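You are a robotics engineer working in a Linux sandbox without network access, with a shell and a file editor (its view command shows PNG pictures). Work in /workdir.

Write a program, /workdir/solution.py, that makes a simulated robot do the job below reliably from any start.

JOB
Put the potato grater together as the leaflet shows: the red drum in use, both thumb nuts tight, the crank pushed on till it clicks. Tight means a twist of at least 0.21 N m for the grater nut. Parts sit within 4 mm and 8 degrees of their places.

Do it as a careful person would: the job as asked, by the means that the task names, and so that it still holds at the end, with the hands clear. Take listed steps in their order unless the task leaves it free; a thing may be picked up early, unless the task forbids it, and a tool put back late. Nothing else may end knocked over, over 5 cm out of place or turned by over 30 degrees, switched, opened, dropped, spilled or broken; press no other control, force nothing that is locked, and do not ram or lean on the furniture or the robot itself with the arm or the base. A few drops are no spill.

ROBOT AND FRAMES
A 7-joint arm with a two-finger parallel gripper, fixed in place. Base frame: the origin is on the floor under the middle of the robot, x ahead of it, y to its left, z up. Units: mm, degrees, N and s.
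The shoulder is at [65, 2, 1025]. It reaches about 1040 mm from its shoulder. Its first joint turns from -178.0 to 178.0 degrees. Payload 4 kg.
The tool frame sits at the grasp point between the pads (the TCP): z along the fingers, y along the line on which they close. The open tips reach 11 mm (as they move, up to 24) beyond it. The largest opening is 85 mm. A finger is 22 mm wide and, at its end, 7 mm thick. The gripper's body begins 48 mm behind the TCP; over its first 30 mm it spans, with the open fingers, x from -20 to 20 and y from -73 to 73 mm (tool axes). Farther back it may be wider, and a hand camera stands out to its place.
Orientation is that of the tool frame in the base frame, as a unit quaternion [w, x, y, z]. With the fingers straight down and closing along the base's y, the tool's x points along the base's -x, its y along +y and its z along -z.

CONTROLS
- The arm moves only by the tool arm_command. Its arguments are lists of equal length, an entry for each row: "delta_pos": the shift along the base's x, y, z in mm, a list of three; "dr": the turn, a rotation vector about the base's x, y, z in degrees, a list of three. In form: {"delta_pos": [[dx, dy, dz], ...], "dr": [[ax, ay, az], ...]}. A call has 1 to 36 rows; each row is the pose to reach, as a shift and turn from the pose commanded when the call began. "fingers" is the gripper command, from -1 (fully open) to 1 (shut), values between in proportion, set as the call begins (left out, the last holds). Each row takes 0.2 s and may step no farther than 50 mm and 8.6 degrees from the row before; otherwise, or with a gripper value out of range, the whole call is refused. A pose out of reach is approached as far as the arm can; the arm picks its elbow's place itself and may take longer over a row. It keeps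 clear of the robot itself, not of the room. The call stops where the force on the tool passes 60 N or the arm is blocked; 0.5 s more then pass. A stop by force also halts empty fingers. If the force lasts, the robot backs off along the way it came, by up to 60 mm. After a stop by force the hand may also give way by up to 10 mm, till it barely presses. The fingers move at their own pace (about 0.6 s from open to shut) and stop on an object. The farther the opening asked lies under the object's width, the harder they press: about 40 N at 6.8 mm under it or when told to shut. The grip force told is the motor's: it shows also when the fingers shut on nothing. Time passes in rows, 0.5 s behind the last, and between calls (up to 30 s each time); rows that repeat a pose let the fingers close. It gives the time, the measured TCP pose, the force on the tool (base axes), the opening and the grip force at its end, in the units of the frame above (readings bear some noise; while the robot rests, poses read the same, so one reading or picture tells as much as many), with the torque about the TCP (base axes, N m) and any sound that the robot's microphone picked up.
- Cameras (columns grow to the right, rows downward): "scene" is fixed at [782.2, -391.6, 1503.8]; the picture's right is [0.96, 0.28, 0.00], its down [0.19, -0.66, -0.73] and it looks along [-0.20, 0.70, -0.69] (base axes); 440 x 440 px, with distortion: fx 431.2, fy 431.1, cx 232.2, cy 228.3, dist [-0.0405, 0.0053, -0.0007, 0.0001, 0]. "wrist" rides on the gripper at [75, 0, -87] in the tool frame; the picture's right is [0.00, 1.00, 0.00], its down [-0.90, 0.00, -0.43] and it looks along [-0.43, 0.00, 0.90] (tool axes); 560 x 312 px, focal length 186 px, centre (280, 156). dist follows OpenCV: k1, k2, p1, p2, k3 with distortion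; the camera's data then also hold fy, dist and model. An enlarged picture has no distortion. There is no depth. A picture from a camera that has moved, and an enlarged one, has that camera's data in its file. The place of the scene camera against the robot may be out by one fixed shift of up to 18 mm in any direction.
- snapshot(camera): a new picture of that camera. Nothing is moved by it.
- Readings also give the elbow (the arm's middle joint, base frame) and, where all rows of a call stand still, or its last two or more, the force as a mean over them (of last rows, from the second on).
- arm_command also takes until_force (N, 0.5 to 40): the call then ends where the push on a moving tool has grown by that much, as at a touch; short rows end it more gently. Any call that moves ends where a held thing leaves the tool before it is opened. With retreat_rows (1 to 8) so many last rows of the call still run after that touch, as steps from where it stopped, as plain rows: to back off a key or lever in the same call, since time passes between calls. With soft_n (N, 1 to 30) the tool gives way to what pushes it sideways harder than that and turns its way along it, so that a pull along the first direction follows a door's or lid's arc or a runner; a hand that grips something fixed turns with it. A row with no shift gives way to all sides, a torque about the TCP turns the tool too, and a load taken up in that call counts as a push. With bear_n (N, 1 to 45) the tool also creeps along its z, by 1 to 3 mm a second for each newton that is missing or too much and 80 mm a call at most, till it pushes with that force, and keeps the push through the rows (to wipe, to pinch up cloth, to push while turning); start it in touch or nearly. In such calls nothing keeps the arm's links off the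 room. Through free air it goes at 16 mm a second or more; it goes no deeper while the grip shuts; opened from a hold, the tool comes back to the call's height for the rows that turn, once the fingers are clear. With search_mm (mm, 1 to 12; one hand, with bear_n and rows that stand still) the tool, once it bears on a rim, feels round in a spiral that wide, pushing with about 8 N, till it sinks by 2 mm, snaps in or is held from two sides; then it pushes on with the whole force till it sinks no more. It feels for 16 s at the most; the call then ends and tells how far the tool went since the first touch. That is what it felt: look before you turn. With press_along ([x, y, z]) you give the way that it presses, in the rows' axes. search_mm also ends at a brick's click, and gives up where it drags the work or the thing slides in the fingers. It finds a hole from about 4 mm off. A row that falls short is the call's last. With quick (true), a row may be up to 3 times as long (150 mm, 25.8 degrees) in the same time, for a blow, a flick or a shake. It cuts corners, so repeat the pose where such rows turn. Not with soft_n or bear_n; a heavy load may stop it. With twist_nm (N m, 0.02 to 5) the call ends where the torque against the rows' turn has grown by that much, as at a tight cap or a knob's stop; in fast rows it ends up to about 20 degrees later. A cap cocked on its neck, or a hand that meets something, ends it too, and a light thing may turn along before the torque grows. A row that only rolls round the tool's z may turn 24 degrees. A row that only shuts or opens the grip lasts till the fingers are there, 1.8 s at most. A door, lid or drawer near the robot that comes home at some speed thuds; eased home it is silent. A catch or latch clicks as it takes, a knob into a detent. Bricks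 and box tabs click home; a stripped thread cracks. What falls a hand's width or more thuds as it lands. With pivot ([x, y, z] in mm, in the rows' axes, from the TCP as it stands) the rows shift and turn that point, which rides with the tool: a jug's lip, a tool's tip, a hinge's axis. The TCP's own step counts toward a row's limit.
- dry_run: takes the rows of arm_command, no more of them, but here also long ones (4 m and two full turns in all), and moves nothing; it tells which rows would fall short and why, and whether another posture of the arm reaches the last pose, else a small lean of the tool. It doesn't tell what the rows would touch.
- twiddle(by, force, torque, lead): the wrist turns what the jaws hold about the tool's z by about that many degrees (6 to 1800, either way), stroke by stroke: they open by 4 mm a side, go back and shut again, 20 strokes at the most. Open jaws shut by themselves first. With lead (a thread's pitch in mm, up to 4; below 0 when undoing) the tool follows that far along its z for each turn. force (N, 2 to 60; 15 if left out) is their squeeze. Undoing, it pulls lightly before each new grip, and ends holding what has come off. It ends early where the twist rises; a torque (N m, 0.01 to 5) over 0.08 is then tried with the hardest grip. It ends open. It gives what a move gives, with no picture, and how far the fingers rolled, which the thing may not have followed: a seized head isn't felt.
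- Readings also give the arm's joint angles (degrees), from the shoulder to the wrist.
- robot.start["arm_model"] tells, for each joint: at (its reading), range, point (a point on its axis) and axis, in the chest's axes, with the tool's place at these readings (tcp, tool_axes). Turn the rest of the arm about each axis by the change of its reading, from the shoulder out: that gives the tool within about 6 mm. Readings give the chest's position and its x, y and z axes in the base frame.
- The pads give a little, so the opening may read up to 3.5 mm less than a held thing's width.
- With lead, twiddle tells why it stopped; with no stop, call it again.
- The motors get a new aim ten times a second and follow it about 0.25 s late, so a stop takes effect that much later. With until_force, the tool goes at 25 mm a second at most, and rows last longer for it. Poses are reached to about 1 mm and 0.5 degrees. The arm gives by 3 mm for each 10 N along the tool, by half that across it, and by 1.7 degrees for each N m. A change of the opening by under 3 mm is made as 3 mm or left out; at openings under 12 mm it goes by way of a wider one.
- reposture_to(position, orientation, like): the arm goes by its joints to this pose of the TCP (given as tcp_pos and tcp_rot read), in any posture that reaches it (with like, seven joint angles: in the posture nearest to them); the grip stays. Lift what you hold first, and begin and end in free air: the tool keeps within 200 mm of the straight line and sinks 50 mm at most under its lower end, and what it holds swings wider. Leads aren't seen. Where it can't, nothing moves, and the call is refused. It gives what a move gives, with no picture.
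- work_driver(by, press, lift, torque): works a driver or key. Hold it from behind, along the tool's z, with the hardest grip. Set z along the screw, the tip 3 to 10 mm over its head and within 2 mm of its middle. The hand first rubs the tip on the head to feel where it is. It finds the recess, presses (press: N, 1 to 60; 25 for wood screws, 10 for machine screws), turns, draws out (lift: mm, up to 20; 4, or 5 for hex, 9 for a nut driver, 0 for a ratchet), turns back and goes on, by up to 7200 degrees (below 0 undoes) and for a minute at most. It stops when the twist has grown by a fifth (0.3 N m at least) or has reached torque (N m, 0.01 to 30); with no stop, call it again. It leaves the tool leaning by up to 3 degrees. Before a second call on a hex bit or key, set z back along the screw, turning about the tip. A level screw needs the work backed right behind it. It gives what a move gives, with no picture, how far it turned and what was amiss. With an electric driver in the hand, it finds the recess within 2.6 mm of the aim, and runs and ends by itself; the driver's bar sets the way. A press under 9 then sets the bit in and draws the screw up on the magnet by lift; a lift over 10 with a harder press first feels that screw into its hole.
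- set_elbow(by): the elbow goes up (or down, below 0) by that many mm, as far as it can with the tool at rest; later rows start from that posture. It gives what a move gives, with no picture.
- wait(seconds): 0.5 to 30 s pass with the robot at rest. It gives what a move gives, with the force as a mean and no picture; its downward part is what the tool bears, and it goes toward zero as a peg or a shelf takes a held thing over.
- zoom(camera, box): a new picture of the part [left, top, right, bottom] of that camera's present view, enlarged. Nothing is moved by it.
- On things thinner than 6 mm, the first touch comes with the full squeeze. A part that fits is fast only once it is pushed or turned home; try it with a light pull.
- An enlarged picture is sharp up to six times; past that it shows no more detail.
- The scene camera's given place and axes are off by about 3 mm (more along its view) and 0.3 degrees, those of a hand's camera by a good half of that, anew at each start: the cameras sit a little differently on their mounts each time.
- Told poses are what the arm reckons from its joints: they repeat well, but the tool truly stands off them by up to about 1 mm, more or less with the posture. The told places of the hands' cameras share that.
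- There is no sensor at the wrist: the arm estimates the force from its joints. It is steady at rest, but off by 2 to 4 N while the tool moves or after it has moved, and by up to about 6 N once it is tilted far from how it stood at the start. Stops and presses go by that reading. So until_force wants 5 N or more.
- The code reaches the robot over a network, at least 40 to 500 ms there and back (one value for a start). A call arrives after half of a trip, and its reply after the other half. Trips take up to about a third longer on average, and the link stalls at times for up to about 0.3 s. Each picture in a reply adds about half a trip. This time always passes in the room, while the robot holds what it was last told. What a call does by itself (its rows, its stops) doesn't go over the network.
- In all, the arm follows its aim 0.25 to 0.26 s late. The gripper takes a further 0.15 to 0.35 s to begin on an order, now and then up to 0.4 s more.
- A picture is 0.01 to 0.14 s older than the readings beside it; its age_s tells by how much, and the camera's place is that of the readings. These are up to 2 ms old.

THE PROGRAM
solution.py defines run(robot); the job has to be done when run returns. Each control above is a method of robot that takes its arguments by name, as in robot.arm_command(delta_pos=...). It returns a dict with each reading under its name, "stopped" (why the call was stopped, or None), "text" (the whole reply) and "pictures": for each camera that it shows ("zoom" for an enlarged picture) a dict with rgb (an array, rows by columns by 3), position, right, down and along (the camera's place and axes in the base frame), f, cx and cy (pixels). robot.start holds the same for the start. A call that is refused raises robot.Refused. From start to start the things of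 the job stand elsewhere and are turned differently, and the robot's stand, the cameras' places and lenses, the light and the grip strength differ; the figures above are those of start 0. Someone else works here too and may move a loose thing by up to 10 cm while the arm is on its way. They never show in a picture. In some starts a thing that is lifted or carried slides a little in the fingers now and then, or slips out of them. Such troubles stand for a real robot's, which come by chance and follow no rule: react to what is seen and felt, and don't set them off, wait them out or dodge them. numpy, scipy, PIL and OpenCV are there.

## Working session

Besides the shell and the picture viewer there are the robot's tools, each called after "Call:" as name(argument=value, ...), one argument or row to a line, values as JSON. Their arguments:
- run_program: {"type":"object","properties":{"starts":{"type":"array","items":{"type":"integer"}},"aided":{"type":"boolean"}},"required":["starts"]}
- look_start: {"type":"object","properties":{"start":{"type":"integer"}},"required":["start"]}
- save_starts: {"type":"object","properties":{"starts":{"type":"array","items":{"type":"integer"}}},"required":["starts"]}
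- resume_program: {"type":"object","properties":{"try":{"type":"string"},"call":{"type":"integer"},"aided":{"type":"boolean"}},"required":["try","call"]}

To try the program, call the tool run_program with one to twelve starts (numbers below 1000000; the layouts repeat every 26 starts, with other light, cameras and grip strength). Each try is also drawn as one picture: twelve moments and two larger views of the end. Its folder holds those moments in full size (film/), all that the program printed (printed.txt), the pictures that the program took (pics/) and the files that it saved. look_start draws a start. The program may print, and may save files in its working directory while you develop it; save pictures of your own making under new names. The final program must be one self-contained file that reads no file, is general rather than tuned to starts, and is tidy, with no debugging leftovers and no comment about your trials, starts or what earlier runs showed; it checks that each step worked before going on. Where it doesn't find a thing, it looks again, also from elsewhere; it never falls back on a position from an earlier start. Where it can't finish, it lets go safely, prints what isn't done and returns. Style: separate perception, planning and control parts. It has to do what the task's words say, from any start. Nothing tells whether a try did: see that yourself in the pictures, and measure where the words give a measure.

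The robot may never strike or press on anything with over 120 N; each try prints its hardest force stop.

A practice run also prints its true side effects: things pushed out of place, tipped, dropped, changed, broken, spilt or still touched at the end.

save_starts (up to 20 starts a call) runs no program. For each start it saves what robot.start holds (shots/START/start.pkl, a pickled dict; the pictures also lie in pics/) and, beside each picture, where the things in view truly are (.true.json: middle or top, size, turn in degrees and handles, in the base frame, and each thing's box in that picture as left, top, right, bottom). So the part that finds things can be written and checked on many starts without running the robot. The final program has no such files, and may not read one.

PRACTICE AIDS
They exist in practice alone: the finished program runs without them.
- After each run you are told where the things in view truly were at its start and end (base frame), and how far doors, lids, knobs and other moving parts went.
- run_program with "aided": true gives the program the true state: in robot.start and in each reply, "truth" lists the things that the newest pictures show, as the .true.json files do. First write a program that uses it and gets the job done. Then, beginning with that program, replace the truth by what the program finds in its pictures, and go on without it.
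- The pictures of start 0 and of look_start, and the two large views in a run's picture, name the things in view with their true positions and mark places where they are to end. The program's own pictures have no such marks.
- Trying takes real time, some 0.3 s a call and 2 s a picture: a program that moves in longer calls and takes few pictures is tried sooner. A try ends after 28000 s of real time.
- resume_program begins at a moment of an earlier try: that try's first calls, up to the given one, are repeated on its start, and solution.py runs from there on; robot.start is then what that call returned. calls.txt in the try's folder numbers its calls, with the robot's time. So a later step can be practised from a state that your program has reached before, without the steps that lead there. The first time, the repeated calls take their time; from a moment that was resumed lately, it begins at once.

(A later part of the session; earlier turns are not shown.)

View /workdir/tmp/a.png

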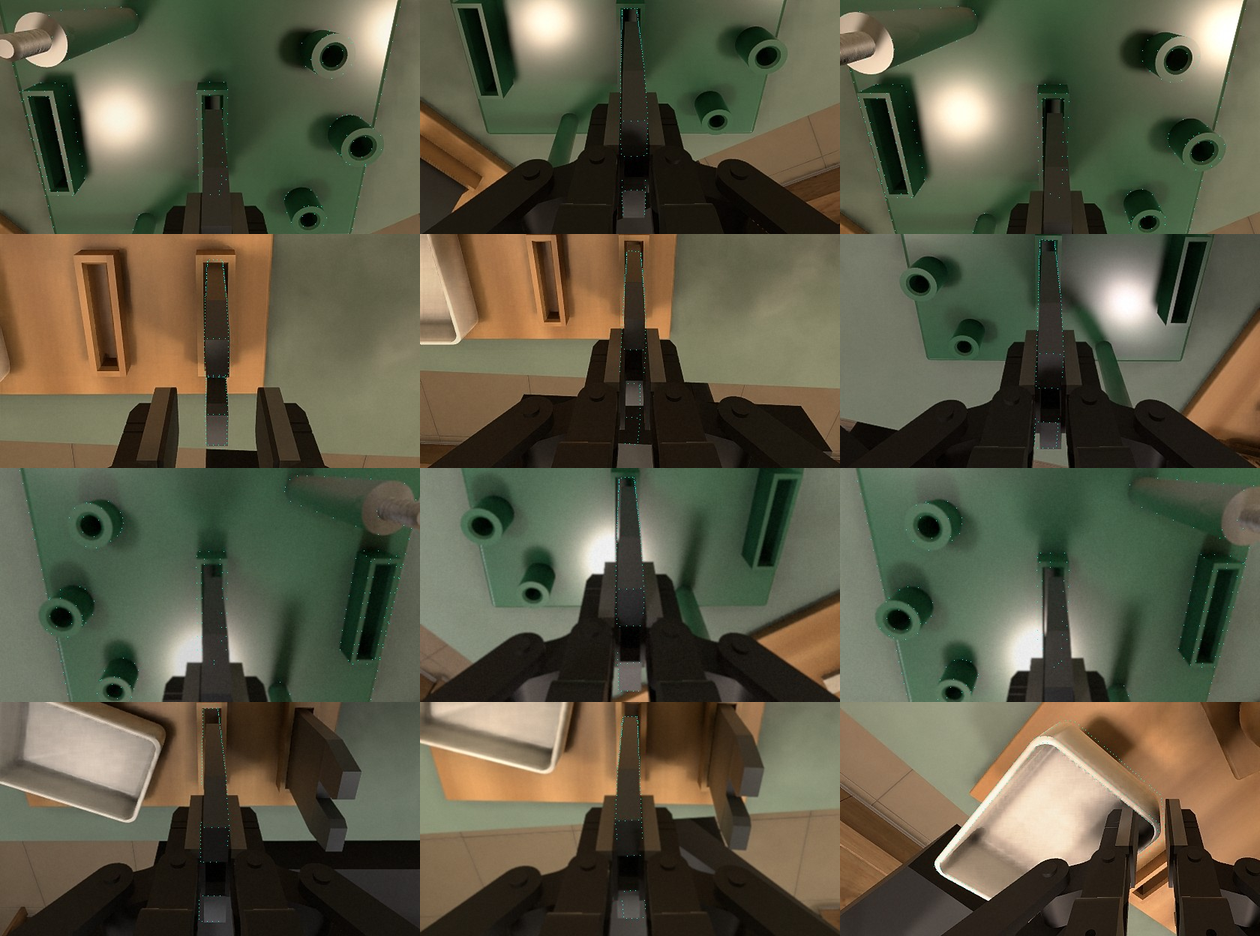

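```bash
cd /workdir && python3 lg.py 014_start12 0 50 -a -q | cut -c1-170 | tail -n 42; python3 lg.py 014_start0 195 300 -a | cut -c1-200
```

```text
== runs/014_start12/log.txt
1  . 2 [433.3 140.6 1130.4] F [0.0 -0.5 -0.5] w 85.3 q [-19 20 -59 77 17 93 143] 
2  . repostu 0 {like: } [566.1 -240.3 1120.3] F [0.5 -0.3 1.2] w 85.3 q [-25 37 3 41 -2 102 -89] 
7  . 6 [617.0 -51.8 1089.3] F [0.2 -1.6 0.8] w 85.3 q [-7 36 -3 47 2 97 -91] 
12  . 6 [602.1 141.0 1090.3] F [0.8 -0.9 0.1] w 85.3 q [12 36 -7 47 4 97 -92] 
17  . 6 [520.5 317.7 1090.0] F [0.5 -1.1 0.3] w 85.3 q [29 36 -13 48 8 96 -94] 
22  . 6 [384.4 457.0 1089.6] F [0.8 -0.9 1.1] w 85.3 q [48 37 -17 47 10 97 -96] 
27  . 6 [208.4 538.9 1090.1] F [1.0 -1.3 0.1] w 85.3 q [65 38 -23 47 14 97 -97] 
31 search base 6 q0.79 e0.75 c0.87 s13.7 ([517.6 182.9 808.2]) 0 )
31 search socket board 6 q0.67 e0.66 c0.69 s13.2 ([283.9 408.6 755.6]) 0 [129.5 -297.9 -2.2] z[0.0 0.0 1.0])
31 search parts board 6 q0.80 e0.79 c0.81 s7.7 ([720.3 7.7 747.6]) 0 [-120.3 239.4 -0.4] z[0.0 0.0 1.0])
31 search leaflet 6 q0.80 e0.79 c0.81 s2.4 ([817.3 348.3 876.5]) 0 [-355.5 -45.6 3.5] z[0.0 -0.0 1.0])
31 search red drum 6 q0.68 e0.65 c0.72 s7.0 ([612.4 -65.2 776.7]) 92 [36.1 203.9 38. ] z[-0.42 0.91 -0.03])
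31 search blue drum 6 q0.75 e0.74 c0.75 s7.4 ([341.2 477.5 776.7]) 90 [9.6 -285.1 35.9] z[0.6 -0.8 0.0])
31 search yellow drum 6 q0.75 e0.72 c0.82 s7.9 ([201.4 492.7 777.5]) 91 [121.1 -363.9 37.4] z[0.77 -0.64 -0.01])
31 search chute 6 q0.80 e0.72 c0.95 s16.4 ([768.7 105.2 775.6]) 1 [-202.7 167.7 11.1] z[0.02 0.01 1.0])
31 search dish 6 q0.79 e0.76 c0.85 s9.5 ([184.1 404.8 763.4]) 1 [223.1 -332.7 7.7] z[0.01 0.01 1.0])
31 search plate 6 q0.86 e0.81 c0.95 s7.6 ([257.7 268.8 792.8]) 0 [207.2 -179.2 7.5] z[0.0 0.01 1.0])
31 search plate 6 q0.85 e0.81 c0.92 s5.8 ([219.1 314.8 793. ]) 0 [225. -236.3 7.6] z[0.01 0.0 1.0])
31 search brush 6 q0.75 e0.69 c0.85 s2.7 ([325.  390.5 810.2]) 0 [98.5 -265. 9.1] z[0.0 -0.01 1.0])
31 search crank 6 q0.78 e0.72 c0.90 s8.8 ([681.3 11.8 759.8]) 91 [-50. 205.4 18.5] z[-0.42 0.91 -0.01])
31 search pusher 6 q0.79 e0.71 c0.95 s7.5 ([349.2 308.1 787.4]) 0 [107.7 -180.4 9. ] z[0.0 0.01 1.0])
31 search nut 6 q0.77 e0.82 c0.68 s11.1 ([849.9 -13.9 758. ]) 3 [-231.5 309.4 8.5] z[-0.04 -0.05 1.0])
31 search nut 6 q0.75 e0.82 c0.62 s11.6 ([880.4 34.7 758.8]) 3 [-278.1 276. 9.4] z[-0.05 -0.03 1.0])
31 search block 6 q0.88 e0.89 c0.85 s12.1 ([649.3 -194.2 749.4]) 88 [12.1 391.8 8.3] z[0.83 0.56 0.04])
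31 search block 6 q0.85 e0.84 c0.86 s12.7 ([778.5 -146.7 748.3]) 101 [-127. 407.1 10.1] z[0.96 -0.22 -0.19])
32  . 15 [525.5 144.3 952.5] F [0.6 0.0 0.4] w 85.3 q [14 29 -5 86 2 65 -97] 
34  . 5 [529.9 125.1 940.7] F [0.8 0.1 -0.3] w 85.3 q [31 34 3 85 24 70 -117] 
36  . 15 [556.1 198.7 953.3] F [0.4 -0.5 1.1] w 85.3 q [5 38 -30 75 20 72 -15] 
39  . 16 [486.2 231.7 940.3] F [0.3 -1.0 0.3] w 85.3 q [-18 48 -61 84 17 68 83] 
42  . 5 [495.9 218.6 953.1] F [0.2 -0.5 0.8] w 85.3 q [31 28 7 87 -4 65 99] 
43 calibrate base q0.66 e0.57 c0.82 s20.7 moved [-0.1 -0.4 1.4] [-0. 0. 0.1] [0.2 0.4 1.4] z[-0.0 -0.0 1.0]
43 CAL [-0.5 0.7 -0.6] [0.03 0.04 0.12] 742.0857520398097 [517.5 182.5 809.6]
43 STEP plate
44  . 9 [216.3 318.7 904.5] F [1.4 -0.3 1.5] w 85.3 q [64 17 0 116 0 48 60] 
47  . 22 [223.6 312.3 904.0] F [0.0 -0.3 0.6] w 85.3 q [89 18 34 117 -14 48 -73] 
50 search plate 2 q0.66 e0.54 c0.88 s5.3 ([218.1 314.1 798.5]) 2 [226.9 -237.5 11.7] z[-0.02 0.03 1.0])
50 review blue drum q0.54 e0.52 c0.58 s6.2
50 review brush q0.62 e0.55 c0.75 s3.3
50 PLAN plate (plate (0.0) open 26 w 8 tcp [0.  0.  74.5]) lean 2 0)
== runs/014_start0/log.txt
196 search block 2 q0.84 e0.85 c0.84 s14.8 ([644.3 -63.1 751.4]) 90 [-361.6 187.9 10.5] z[0.45 0.89 -0.0])
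196 PLAN block (spot (0.5) open 42 w 24 tcp [25.7 0.  17. ]) lean 0 0)
197  . 1 {fingers: 0.01} [557.8 -143.1 806.9] F [0.8 -0.3 0.1] w 42.5 
198  . 13 [640.4 -64.2 822.0] F [0.5 -0.2 -0.2] w 42.5 
199 take block q0.88 e0.93 c0.80 s13.0 moved [-0.2 0.3 -1. ] [-0.5 0.1 0.1] [-361.3 187.9 9.5] z[0.45 0.89 0.0]
199 take block q0.86 e0.87 c0.83 s17.1 moved [-0. 0.3 -0.5] [-0.1 0.1 -0. ] [-361.4 187.7 10. ] z[0.45 0.89 -0.0]
200  . 11 {until_force: 9} [640.1 -64.7 776.3] F [-0.1 -0.8 -1.0] w 42.5 
201  . 1 {fingers: 1.0} [640.1 -64.7 776.4] F [0.2 -0.7 -0.9] w 24.0 
202  . 6 [640.1 -64.6 814.1] F [-0.4 0.3 -2.0] w 24.0 
203 measure_load block q0.79 e0.88 c0.62 s11.2 moved [-0.1 -0.1 -0.4] [-0.7 0. 0.3] [-361.6 188. 47.1] z[0.45 0.89 0.0]
204  . 18 [731.8 -102.4 788.3] F [0.2 -0.1 -1.1] w 24.0 
205 measure_load block q0.80 e0.88 c0.65 s11.3 moved [-0.1 -0. -0.1] [0.2 0. -0.2] [-456.7 172.8 21.3] z[0.74 -0.68 0.0]
206  . 4 [731.2 -101.9 782.6] F [0.7 -0.2 0.2] w 24.0 
207 measure_load block q0.82 e0.90 c0.66 s11.3 moved [-0.1 0.2 -0.2] [-0.2 0.2 0.2] [-455.8 172.8 15.4] z[0.74 -0.68 -0.0]
208  . 6 {until_force: 7} [731.4 -101.9 776.5] F [0.1 -1.3 0.8] w 24.0 stopped in row 6: touch
208 INSERT spot short 0.0
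209  . 1 {fingers: 0.21} [731.4 -101.9 776.5] F [0.4 -1.5 1.0] w 33.1 
210  . 6 [730.5 -102.1 821.1] F [0.2 -0.8 -1.0] w 33.1 
211  . 3 [722.3 -162.3 831.5] F [0.6 -0.1 0.6] w 33.1 
213  . 1 {fingers: -1.0} [722.4 -162.9 832.2] F [0.0 -0.5 -0.6] w 85.2 
216  . 14 [737.1 -106.8 861.4] F [0.1 -0.8 -0.1] w 85.2 
218 search block 2 q0.87 e0.89 c0.83 s15.0 ([731.8 -105.8 749.6]) 90 [-455.8 172.2 8.7] z[0.73 -0.68 -0.0])
218 PLAN block (block (11.9) open 42 w 24 tcp [21.1 0.  34.1]) lean 45 45)
219  . 1 {fingers: 0.01} [737.2 -107.0 861.3] F [-0.2 -0.9 0.1] w 41.5 
220  . 16 [732.0 -52.5 804.0] F [0.0 1.4 1.7] w 41.5 
222 take block q0.60 e0.82 c0.19 s9.0 moved [-0.3 -0.2 0.4] [-3.2 -0.8 0. ] [-455.8 172.6 9.8] z[0.73 -0.68 -0.06]
222 take block q0.76 e0.83 c0.63 s15.5 moved [-0.1 0. -0. ] [-0.1 -0.1 -0.1] [-455.7 172.3 8.7] z[0.73 -0.68 -0.0]
223  . 11 {until_force: 9} [731.9 -84.2 770.3] F [-0.7 3.0 2.5] w 41.5 
224  . 1 {fingers: 1.0} [732.0 -84.1 770.6] F [-0.2 3.3 2.5] w 24.0 
225  . 6 [731.9 -84.2 808.0] F [0.5 1.5 1.6] w 24.0 
226 measure_load block q0.69 e0.92 c0.24 s6.8 moved [0.1 0.2 5.5] [-4.2 0.5 -0.3] [-455.5 172.2 52.4] z[0.72 -0.69 -0.07]
226 search block 1 q0.71 e0.92 c0.30 s7.1 ([730.9 -109.1 784.3]) 101 [-457.3 175.2 45.8] z[0.71 -0.68 -0.19])
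226 Traceback (most recent call last):
226 STEP 
226 real 462 cpu 34
```

View /workdir/runs/014_start12/film.png

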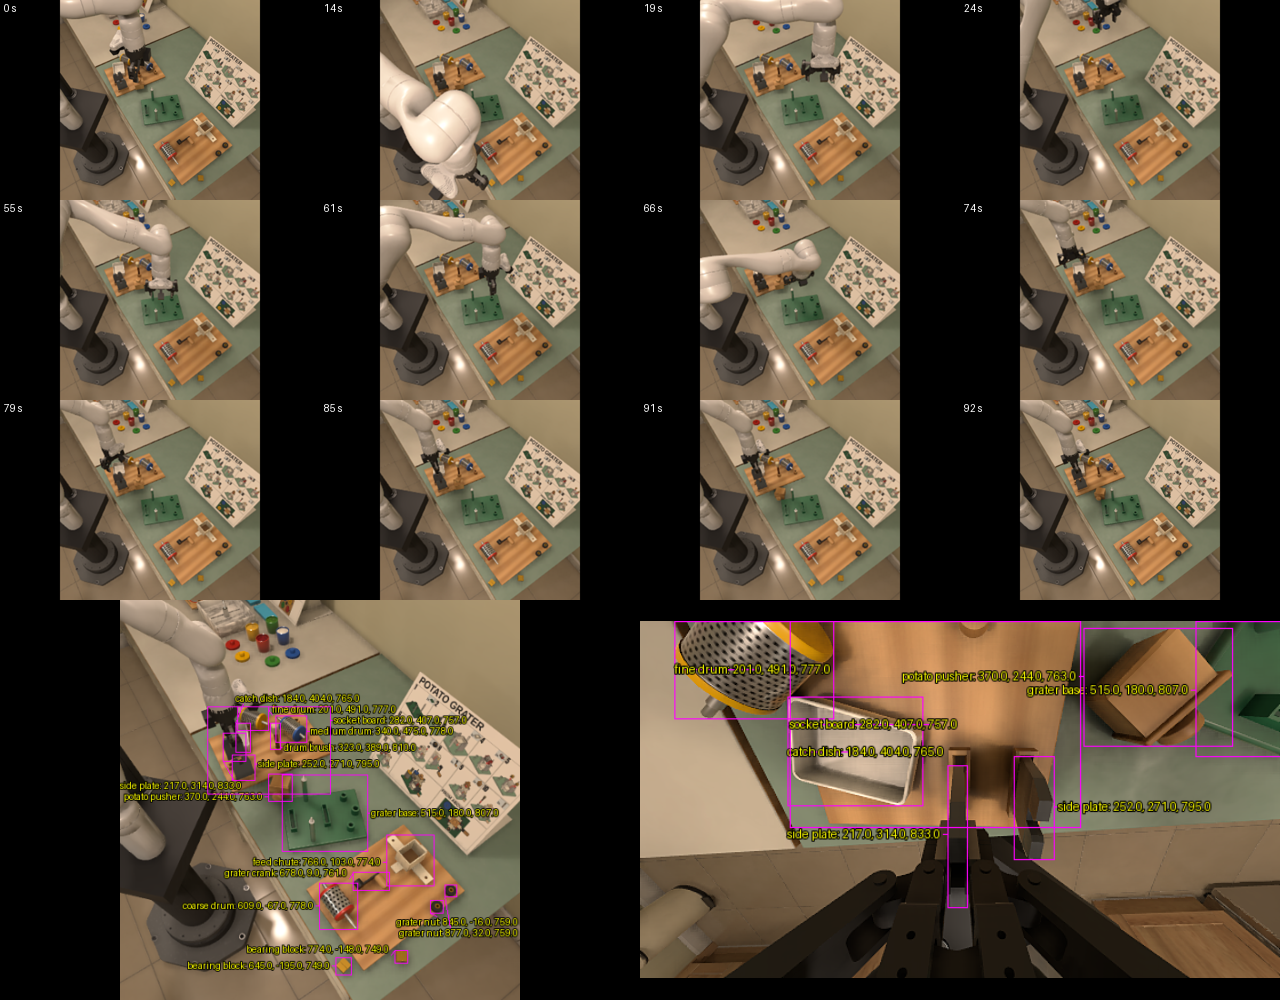

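```bash
cd /workdir; wc -l src/*.py dev/*.py exp/*.py; ls runs | tail -20
```

```text
   282 src/a_geometry.py
   180 src/b_models.py
   152 src/c_kinds.py
   454 src/d_vision.py
   146 src/e_scene.py
   409 src/f_plan.py
    83 src/g_arm.py
   442 src/h_job.py
   129 dev/hooks.py
     4 dev/x1.py
    21 dev/x2.py
    27 dev/x3.py
    73 exp/base.py
    44 exp/colours.py
    28 exp/dbg.py
     6 exp/ed.py
    15 exp/lib.py
     9 exp/m1.py
    25 exp/m2.py
    27 exp/m3.py
    77 exp/measure.py
    11 exp/pal.py
    63 exp/pmodels.py
    12 exp/sv.py
    12 exp/sv2.py
     8 exp/sv3.py
     5 exp/t1.py
    18 exp/t2.py
    25 exp/t3.py
    13 exp/t4.py
  2800 total
006_start9
007_start1
008_start5
009_start5
010_start5
011_start5
012_start5
013_start5
014_start0
014_start1
014_start10
014_start11
014_start12
014_start2
014_start3
014_start4
014_start6
014_start7
014_start8
014_start9
```

```bash
cd /workdir; cat src/a_geometry.py src/b_models.py
```

```text
"""Puts the potato grater together as its leaflet shows.

The file has five sections: geometry, models of the parts, perception, planning and control.
Lengths are in mm, angles in degrees unless named otherwise; a pose is a 4 x 4 matrix.
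"""
import contextlib
import functools
import itertools
from dataclasses import dataclass, field

import cv2
import numpy as np
from scipy import ndimage
from scipy.spatial import ConvexHull, cKDTree
from scipy.spatial.transform import Rotation

# ======================================================================================
# Geometry
# ======================================================================================

X, Y, Z = np.eye(3)


def unit(v):
    v = np.asarray(v, float)
    return v / np.maximum(np.linalg.norm(v, axis=-1, keepdims=True), 1e-12)


def turn(axis, degrees):
    """The rotation matrix for a turn about an axis."""
    x, y, z = unit(axis)
    cross = np.array([[0, -z, y], [z, 0, -x], [-y, x, 0]])
    a = np.radians(degrees)
    return np.eye(3) + np.sin(a) * cross + (1 - np.cos(a)) * cross @ cross


def rotvec(rot):
    return Rotation.from_matrix(rot).as_rotvec(degrees=True)


def from_rotvec(v):
    size = np.linalg.norm(v)
    return turn(v, size) if size > 1e-9 else np.eye(3)


def angle_between(a, b):
    return float(np.degrees(np.arccos(np.clip(unit(a) @ unit(b), -1, 1))))


def turn_between(a, b):
    """The shortest rotation that takes direction a to direction b."""
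    axis = np.cross(a, b)
    if np.linalg.norm(axis) < 1e-9:
        axis = np.cross(a, X if abs(unit(a)[0]) < 0.9 else Y)
    return turn(axis, angle_between(a, b))


def turn_size(a, b):
    """The angle between the orientations of two poses."""
    return float(np.degrees(np.arccos(np.clip((np.sum(a[:3, :3] * b[:3, :3]) - 1) / 2, -1, 1))))


def pose(at=(0, 0, 0), rot=None):
    m = np.eye(4)
    m[:3, 3] = at
    if rot is not None:
        m[:3, :3] = rot
    return m


def inverse(m):
    return pose(-m[:3, :3].T @ m[:3, 3], m[:3, :3].T)


def apply(m, points):
    return np.asarray(points, float) @ m[:3, :3].T + m[:3, 3]


def shifted(m, by):
    return pose(m[:3, 3] + by, m[:3, :3])


def turned(m, rot, about):
    return pose(about + rot @ (m[:3, 3] - about), rot @ m[:3, :3])


def heading(v):
    return float(np.degrees(np.arctan2(v[1], v[0])))


def spread_directions(count):
    """Directions spread evenly over the sphere."""
    k = np.arange(count) + 0.5
    height, around = 1 - 2 * k / count, np.pi * (3 - np.sqrt(5)) * k
    return np.c_[np.sqrt(1 - height ** 2)[:, None] * np.c_[np.cos(around), np.sin(around)], height]


def circle(radius, z, at=(0, 0), sides=32):
    a = np.linspace(0, 2 * np.pi, sides, endpoint=False)
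    r = radius * (1 + 3.3 / sides ** 2)
    return np.c_[at[0] + r * np.cos(a), at[1] + r * np.sin(a), np.full(sides, float(z))]


def oblong(half_x, half_y, z, at=(0, 0), corner=0.0):
    points = []
    for k, (sx, sy) in enumerate(((1, 1), (-1, 1), (-1, -1), (1, -1))):
        for a in np.radians(90 * k + (np.linspace(0, 90, 5) if corner else np.zeros(1))):
            points.append((at[0] + sx * (half_x - corner) + corner * np.cos(a),
                           at[1] + sy * (half_y - corner) + corner * np.sin(a), z))
    return np.array(points)


class Solids:
    """A rigid body made of convex solids."""

    def __init__(self):
        self.hulls, self.colours, self.edged = [], [], []

    def solid(self, corners, colour=0, edges=True):
        self.hulls.append(ConvexHull(np.asarray(corners, float)))
        self.colours.append(colour)
        self.edged.append(edges)

    def box(self, x, y, z, colour=0, bevel=0.0):
        corners = np.array(list(itertools.product(x, y, z)), float)
        if bevel:
            inward = np.sign(corners.mean(0) - corners) * bevel
            corners = np.vstack([corners + inward * (1 - axis) for axis in (X, Y, Z)])
        self.solid(corners, colour)

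    def lathe(self, profile, colour=0, at=(0, 0), sides=32, edges=True):
        """A convex solid of revolution about z; profile lists (radius, z)."""
        self.solid(np.vstack([circle(r, z, at, sides) for r, z in profile]), colour, edges)

    def rod(self, radius, z, colour=0, at=(0, 0), sides=32, edges=True):
        self.lathe([(radius, z[0]), (radius, z[1])], colour, at, sides, edges)

    def finish(self):
        planes = [np.unique(hull.equations.round(6) + 0.0, axis=0) for hull in self.hulls]
        self.planes = np.vstack(planes)
        self.firsts = np.cumsum([0] + [len(p) for p in planes[:-1]])
        self.vertices = np.vstack([hull.points[hull.vertices] for hull in self.hulls])
        self.corners = self.vertices[ConvexHull(self.vertices).vertices]
        self.low, self.high = self.corners.min(0), self.corners.max(0)
        self.middle = (self.low + self.high) / 2
        self.radius = np.linalg.norm(self.corners - self.middle, axis=1).max()
        return self

    def gaps(self, points):
        """How far each point lies outside each solid (below 0: inside)."""
        return np.maximum.reduceat(points @ self.planes[:, :3].T + self.planes[:, 3], self.firsts, axis=1)

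    def gap(self, points):
        return self.gaps(points).min(1)

    def hides(self, points, eye, slack=0.0):
        """Which of the points this body hides from the eye, all in the body's frame."""
        near = points @ self.planes[:, :3].T + self.planes[:, 3] - slack
        far = self.planes[:, :3] @ eye + self.planes[:, 3] - slack
        fall = near - far
        fall[np.abs(fall) < 1e-9] = 1e-9
        crossing = near / fall
        enter = np.maximum.reduceat(np.where(fall > 0, crossing, 0), self.firsts, axis=1)
        leave = np.minimum.reduceat(np.where(fall < 0, crossing, 1), self.firsts, axis=1)
        return (np.maximum(enter, 0) < np.minimum(leave, 1)).any(1)


class Shape(Solids):
    """A body with samples of its edges and of its skin."""

    SHARP = np.cos(np.radians(50))
    SIDES = spread_directions(200)
    SKETCH_EDGES, SKETCH_SKIN = 64, 32

    def __init__(self, spacing=2.0):
        super().__init__()
        self.spacing = spacing
        self.marks, self.shells = [], []

    def mark(self, outline, normal=Z):
        """A closed line on a face: the rim of a hole or a change of colour."""
        self.marks.append((np.asarray(outline, float), np.asarray(normal, float)))

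    def shell(self, corners):
        """The outside of a hollow thing: it has edges but fills no room."""
        self.shells.append(ConvexHull(corners))

    def finish(self):
        super().finish()
        self._sample_edges()
        self._sample_skin()
        wire = np.vstack([self.vertices, self.edge_at])
        self.wire = wire[np.unique(np.round(wire / (1.3 * self.spacing)), axis=0, return_index=True)[1]]
        return self

    def _sample_edges(self):
        rows = []

        def add(a, b, left, right, sharp, owner):
            length = np.linalg.norm(b - a)
            count = max(1, round(length / self.spacing))
            rest = np.r_[unit(b - a), left, right, sharp, length / count, owner]
            rows.append(np.c_[a + np.outer((np.arange(count) + 0.5) / count, b - a), np.tile(rest, (count, 1))])

        edged = [(hull, index) for index, hull in enumerate(self.hulls) if self.edged[index]]
        for hull, index in edged + [(hull, -1) for hull in self.shells]:
            for face, others in enumerate(hull.neighbors):
                for k, other in enumerate(others):
                    left, right = hull.equations[face, :3], hull.equations[other, :3]
                    if other > face and left @ right < 0.9999:
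                        a, b = hull.points[np.delete(hull.simplices[face], k)]
                        add(a, b, left, right, left @ right < self.SHARP, index)
        for outline, normal in self.marks:
            for a, b in zip(outline, np.roll(outline, 1, axis=0)):
                add(a, b, normal, normal, True, -1)
        rows = np.vstack(rows)
        points, left, right, owner = rows[:, :3], rows[:, 6:9], rows[:, 9:12], rows[:, 14].astype(int)
        colours = np.array(self.colours)
        keep = self.gap(points) > -0.05
        for face, beyond in ((left, right), (right, left)):
            onward = unit(beyond - face * np.sum(face * beyond, axis=1, keepdims=True))
            under = self.gaps(points + 0.3 * onward - 0.2 * face) < 0
            under[np.arange(len(points)), owner] = False
            open_above = self.gap(points + 0.3 * onward + 0.2 * face) > 0
            seam = (under & (colours[None] == colours[owner][:, None])).any(1) & open_above
            keep &= ~seam | (owner < 0)
        rows = rows[keep]
        self.edge_at, self.edge_along = rows[:, :3], rows[:, 3:6]
        self.edge_left, self.edge_right = rows[:, 6:9], rows[:, 9:12]
        self.edge_sharp, self.edge_length = rows[:, 12] > 0, rows[:, 13]

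    def _sample_skin(self):
        random = np.random.default_rng(0)
        points, normals, colours = [], [], []
        for hull, colour in zip(self.hulls, self.colours):
            a, b, c = hull.points[hull.simplices].transpose(1, 0, 2)
            area = np.cumsum(np.linalg.norm(np.cross(b - a, c - a), axis=1) / 2)
            count = max(2, int(area[-1] / (1.5 * self.spacing) ** 2))
            face = np.searchsorted(area, (np.arange(count) + 0.5) / count * area[-1])
            mix = random.dirichlet((1, 1, 1), count)
            points.append(mix[:, :1] * a[face] + mix[:, 1:2] * b[face] + mix[:, 2:] * c[face])
            normals.append(hull.equations[face, :3])
            colours.append(np.full(count, colour))
        points, normals, colours = np.vstack(points), np.vstack(normals), np.concatenate(colours)
        keep = random.permutation(np.flatnonzero(self.gap(points + 0.1 * normals) > 0))
        self.skin_at, self.skin_normal, self.skin_colour = points[keep], normals[keep], colours[keep]

    def seen_edges(self, eye, most):
        """Up to `most` points, with directions, of the edges that show from the eye, and the length each stands for."""
        ray = unit(eye - self.edge_at)
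        left, right = np.sum(ray * self.edge_left, axis=1), np.sum(ray * self.edge_right, axis=1)
        outline = left * right < 0
        index = np.flatnonzero(outline | (self.edge_sharp & (np.minimum(left, right) > 0.1)))
        if not len(index):
            return np.zeros((0, 3)), np.zeros((0, 3)), np.zeros(0)
        slant = np.sqrt(1.001 - np.sum(ray[index] * self.edge_along[index], axis=1) ** 2)
        length = np.cumsum(self.edge_length[index] * slant)
        index, shares = np.unique(index[np.searchsorted(length, (np.arange(most) + 0.5) / most * length[-1])], return_counts=True)
        free = ~self.hides(self.edge_at[index] + 0.7 * ray[index], eye, slack=-0.03)
        return self.edge_at[index[free]], self.edge_along[index[free]], shares[free] * length[-1] / most

    def seen_skin(self, eye, most):
        """Points of the skin, with their colours, spread evenly over what shows from the eye."""
        at, normal = self.skin_at[:5 * most], self.skin_normal[:5 * most]
        facing = np.sum(unit(eye - at) * normal, axis=1)
        index = np.flatnonzero(facing > (np.arange(len(at)) * 0.618) % 1)
        index = index[~self.hides(at[index] + 0.3 * normal[index], eye)]
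        return at[index], self.skin_colour[index]

    def sketches(self):
        """For each of SIDES a fixed number of seen edge points, their directions, skin points and colours."""
        rows = []
        for side in self.SIDES:
            eye = self.middle + 450 * side
            at, along, _ = self.seen_edges(eye, 2 * self.SKETCH_EDGES)
            skin, colour = self.seen_skin(eye, 2 * self.SKETCH_SKIN)
            edges = np.linspace(0, len(at) - 1, self.SKETCH_EDGES).round().astype(int)
            spots = np.arange(self.SKETCH_SKIN) % len(skin)
            rows.append((at[edges].T, along[edges].T, skin[spots].T, colour[spots]))
        at, along, skin, colour = map(np.array, zip(*rows))
        return np.concatenate([at, skin], axis=2).astype(np.float32), along.astype(np.float32), colour


# ======================================================================================
# Models of the parts and of the hand
# ======================================================================================

TABLE, WOOD, GREEN, BLACK, WHITE, RED, BLUE, YELLOW, BRASS, BROWN, STEEL = range(11)

# The grater base: origin under its middle, x towards the crank.
DECK, SLOT_TOP, SOCKET_TOP, POST_TOP, STUD_TOP, AXLE = 14.0, 34.0, 37.0, 117.0, 135.0, 85.5
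MID, SLOTS, POSTS = 40.5, (-6.5, 87.5), (-66.0, 66.0)
BRUSH_SOCKET, BLUE_SOCKET, YELLOW_SOCKET = (-91.5, 0.0), (-67.5, 50.0), (-67.5, -50.0)
BOARD_TOP = 10.0
SPARE_SOCKETS, CRADLE = ((-40.0, 120.0), (69.5, 120.0)), (-40.0, -130.0, 38.0)


def base_shape():
    s = Shape(3.0)
    s.box((-109.2, 109.2), (-81.6, 81.6), (0, DECK), GREEN, bevel=1.8)
    for x in SLOTS:
        s.box((x - 8.45, x + 8.45), (-32.45, 32.45), (DECK, SLOT_TOP), GREEN)
        s.mark(oblong(5.7, 29.8, SLOT_TOP, (x, 0)))
    for y in POSTS:
        s.rod(7, (DECK, POST_TOP), STEEL, (MID, y), sides=20)
        s.lathe([(3, POST_TOP), (3, STUD_TOP - 1), (2.1, STUD_TOP)], STEEL, (MID, y), sides=12)
    for at, outer, inner in ((BRUSH_SOCKET, 12, 6.4), (BLUE_SOCKET, 11, 5.3), (YELLOW_SOCKET, 11, 5.3)):
        s.rod(outer, (DECK, SOCKET_TOP), GREEN, at, sides=24)
        s.mark(circle(inner, SOCKET_TOP, at, sides=16))
    return s.finish()


def socket_board_shape():
    s = Shape(3.5)
    s.box((-120, 120), (-165, 165), (0, BOARD_TOP), WOOD, bevel=0.8)
    for x in (30, 90):
        s.box((x - 9.7, x + 9.7), (-144, -76), (BOARD_TOP, 24), WOOD)
        s.mark(oblong(6.2, 30.4, 24, (x, -110)))
    for at, outer, inner in (((40, 20), 12.3, 8.2), (SPARE_SOCKETS[0], 11.2, 5.6), (SPARE_SOCKETS[1], 11.2, 5.6)):
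        s.rod(outer, (BOARD_TOP, 34), WOOD, at, sides=20)
        s.mark(circle(inner, 34, at, sides=16))
    return s.finish()


def parts_board_shape():
    s = Shape(3.5)
    s.box((-120, 120), (-165, 165), (0, BOARD_TOP), WOOD, bevel=0.8)
    for y in (-150.5, -109.5):
        s.box((-74, -6), (y - 3, y + 3), (BOARD_TOP, 15), WOOD)
    return s.finish()


def leaflet_shape():
    s = Shape(9.0)
    s.solid([(x, y + d, z) for x in (-210, 210) for y, z in ((-95, 0), (58, 265)) for d in (0, 3)], WHITE)
    return s.finish()


def plate_shape():
    s = Shape()
    s.box((-4, 4), (-28, 28), (0, 66.3), BLACK)
    for side in (-1, 1):
        prong = ((28, 66.3), (22, 89), (8, 89), (5.5, 85.5), (5.5, 66.3))
        s.solid([(x, side * y, z) for x in (-4, 4) for y, z in prong], BLACK)
    return s.finish()


def dish_shape():
    s = Shape()
    rings = [oblong(35 - inset, 50 - inset, z, corner=7.2 - inset)
             for inset, z in ((0, 29.7), (2.6, 29.7), (1, 0), (3.6, 0))]
    for k in range(len(rings[0])):
        s.solid([ring[j] for ring in rings for j in (k - 1, k)], WHITE, edges=False)
    s.solid(np.vstack([rings[2], rings[2] + 2.5 * Z]), WHITE, edges=False)
    s.shell(np.vstack([rings[0], rings[2]]))
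    s.mark(rings[1])
    return s.finish()


def drum_shape(colour):
    s = Shape()
    s.lathe([(4, 0), (5, 1), (5, 22)], STEEL, sides=16)
    s.rod(27.2, (22, 29.5), colour, sides=40)
    s.rod(26.8, (29.5, 86.5), STEEL, sides=20, edges=False)
    s.rod(27.2, (86.5, 94), colour, sides=40)
    s.rod(5, (94, 122), STEEL, sides=16)
    s.lathe([(3.5, 122), (3.5, 135), (2.7, 136)], STEEL, sides=16)
    return s.finish()


def block_shape():
    s = Shape(1.0)
    s.box((-9, 9), (-12, 12), (12, 25), BRASS, bevel=0.4)
    s.box((-4.75, 4.75), (-4.75, 4.75), (0.1, 12), BRASS)
    for side in (-1, 1):
        cheek = ((9, 0), (9, 12), (4.75, 12), (4.75, 1.9), (6.2, 0))
        s.solid([(side * x, y, z) for y in (-12, 12) for x, z in cheek], BRASS)
    s.mark([(-9, 12, 12), (-9, -12, 12)], -X)
    s.mark([(9, 12, 12), (9, -12, 12)], X)
    return s.finish()


def chute_shape():
    s = Shape()
    for side in (-1, 1):
        s.box((side * 28.2, side * 30), (-24, 24), (0, 48), WHITE)
        s.box((-28.2, 28.2), (side * 22.2, side * 24), (0, 48), WHITE)
        s.box((side * 30, side * 56), (-12, 12), (0, 4.2), WHITE)
        s.box((-14, 14), (side * 24, side * 80), (0, 4.2), WHITE)
        s.mark(circle(3.95, 4.2, (0, side * 66), sides=16))
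    return s.finish()


def nut_shape():
    s = Shape(1.0)
    s.rod(7.9, (0, 5.2), BRASS, sides=20)
    s.lathe([(13.85, 5.2), (13.85, 17.2), (13.1, 18)], BLACK)
    s.mark(circle(3.3, 18, sides=16))
    s.mark(circle(6.3, 18, sides=20))
    s.mark(circle(3.3, 0, sides=16), -Z)
    return s.finish()


def crank_shape():
    s = Shape(1.5)
    s.rod(11, (0, 20), BLACK)
    s.mark(circle(3.75, 0, sides=16), -Z)
    s.box((0, 59.6), (-6.5, 6.5), (14.7, 20), BLACK, bevel=0.8)
    s.lathe([(7.5, 20), (11, 24), (11, 54), (7.5, 58)], WOOD, (52, 0))
    return s.finish()


def pusher_shape():
    s = Shape()
    s.box((-26.1, 26.1), (-20, 20), (0, 46), WOOD)
    s.box((-29.8, 29.8), (-24, 24), (46, 51.5), WOOD, bevel=0.8)
    s.rod(10.9, (51.5, 62.6), WOOD)
    s.lathe([(12.9, 62.6), (14.3, 63.2), (14.85, 64.5), (14.85, 73), (14.2, 74.4), (12.5, 75.3)], WOOD)
    return s.finish()


def brush_shape():
    s = Shape(1.5)
    s.lathe([(5, 0), (5.95, 1), (5.95, 90.5)], BROWN, sides=16)
    s.lathe([(11, 90.5), (11, 118.5), (8.8, 120.5)], WHITE, sides=24)
    return s.finish()


def tip_reach(opening):
    """How far the finger tips stand beyond the TCP."""
    return float(np.sqrt(57.5 ** 2 - (opening / 2 - 5.7) ** 2) - 33)


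@functools.lru_cache(maxsize=None)
def hand_solids(opening, whole=True):
    """The gripper in the tool frame, pads first; whole adds the camera and the wrist."""
    s = Solids()
    half, tip = opening / 2, tip_reach(opening)
    swing = 0.8 * (1 - opening / 85) - 0.13
    knuckle = np.array([30.6 + 31.8 * np.cos(swing), -83.5 + 31.8 * np.sin(swing)])
    root, pivot = np.array([13.2, -77.5]), np.array([half + 7.5, tip - 44.5])
    ring = circle(6.5, 0, sides=8)[:, :2]

    def slabs(half_x, outline):
        for side in (-1, 1):
            s.solid([(x, side * y, z) for x in (-half_x, half_x) for y, z in outline])

    slabs(11, list(itertools.product((half, half + 7.3), (tip - 37.5, tip))))
    slabs(7.5, list(itertools.product((half + 7, half + 14.5), (tip - 40, tip - 5))))
    follower = np.array([(1, -45), (7.5, -37), (15, -36), (30, -45), (32.5, -51)]) + (half, tip)
    slabs(15, np.vstack([follower, knuckle + ring, root + ring, [(30.6, -90)]]))
    slabs(19.5, np.vstack([root + ring, root + 0.7 * (pivot - root) + ring]))
    slabs(19.5, [(0, -48), (17, -48), (27, -58), (43, -83), (38, -101), (0, -101)])
    if whole:
        s.rod(39, (-260, -99), sides=12)
        s.rod(55, (-360, -260), sides=12)
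        s.box((-54, -30), (-18, 18), (-120, -82))
        camera = ((66, -91), (87, -81), (99, -104), (77, -114), (37, -125), (37, -112))
        s.solid([(x, y, z) for y in (-24, 24) for x, z in camera])
        s.box((35, 80), (-46, 46), (-165, -134))
    return s.finish()
```

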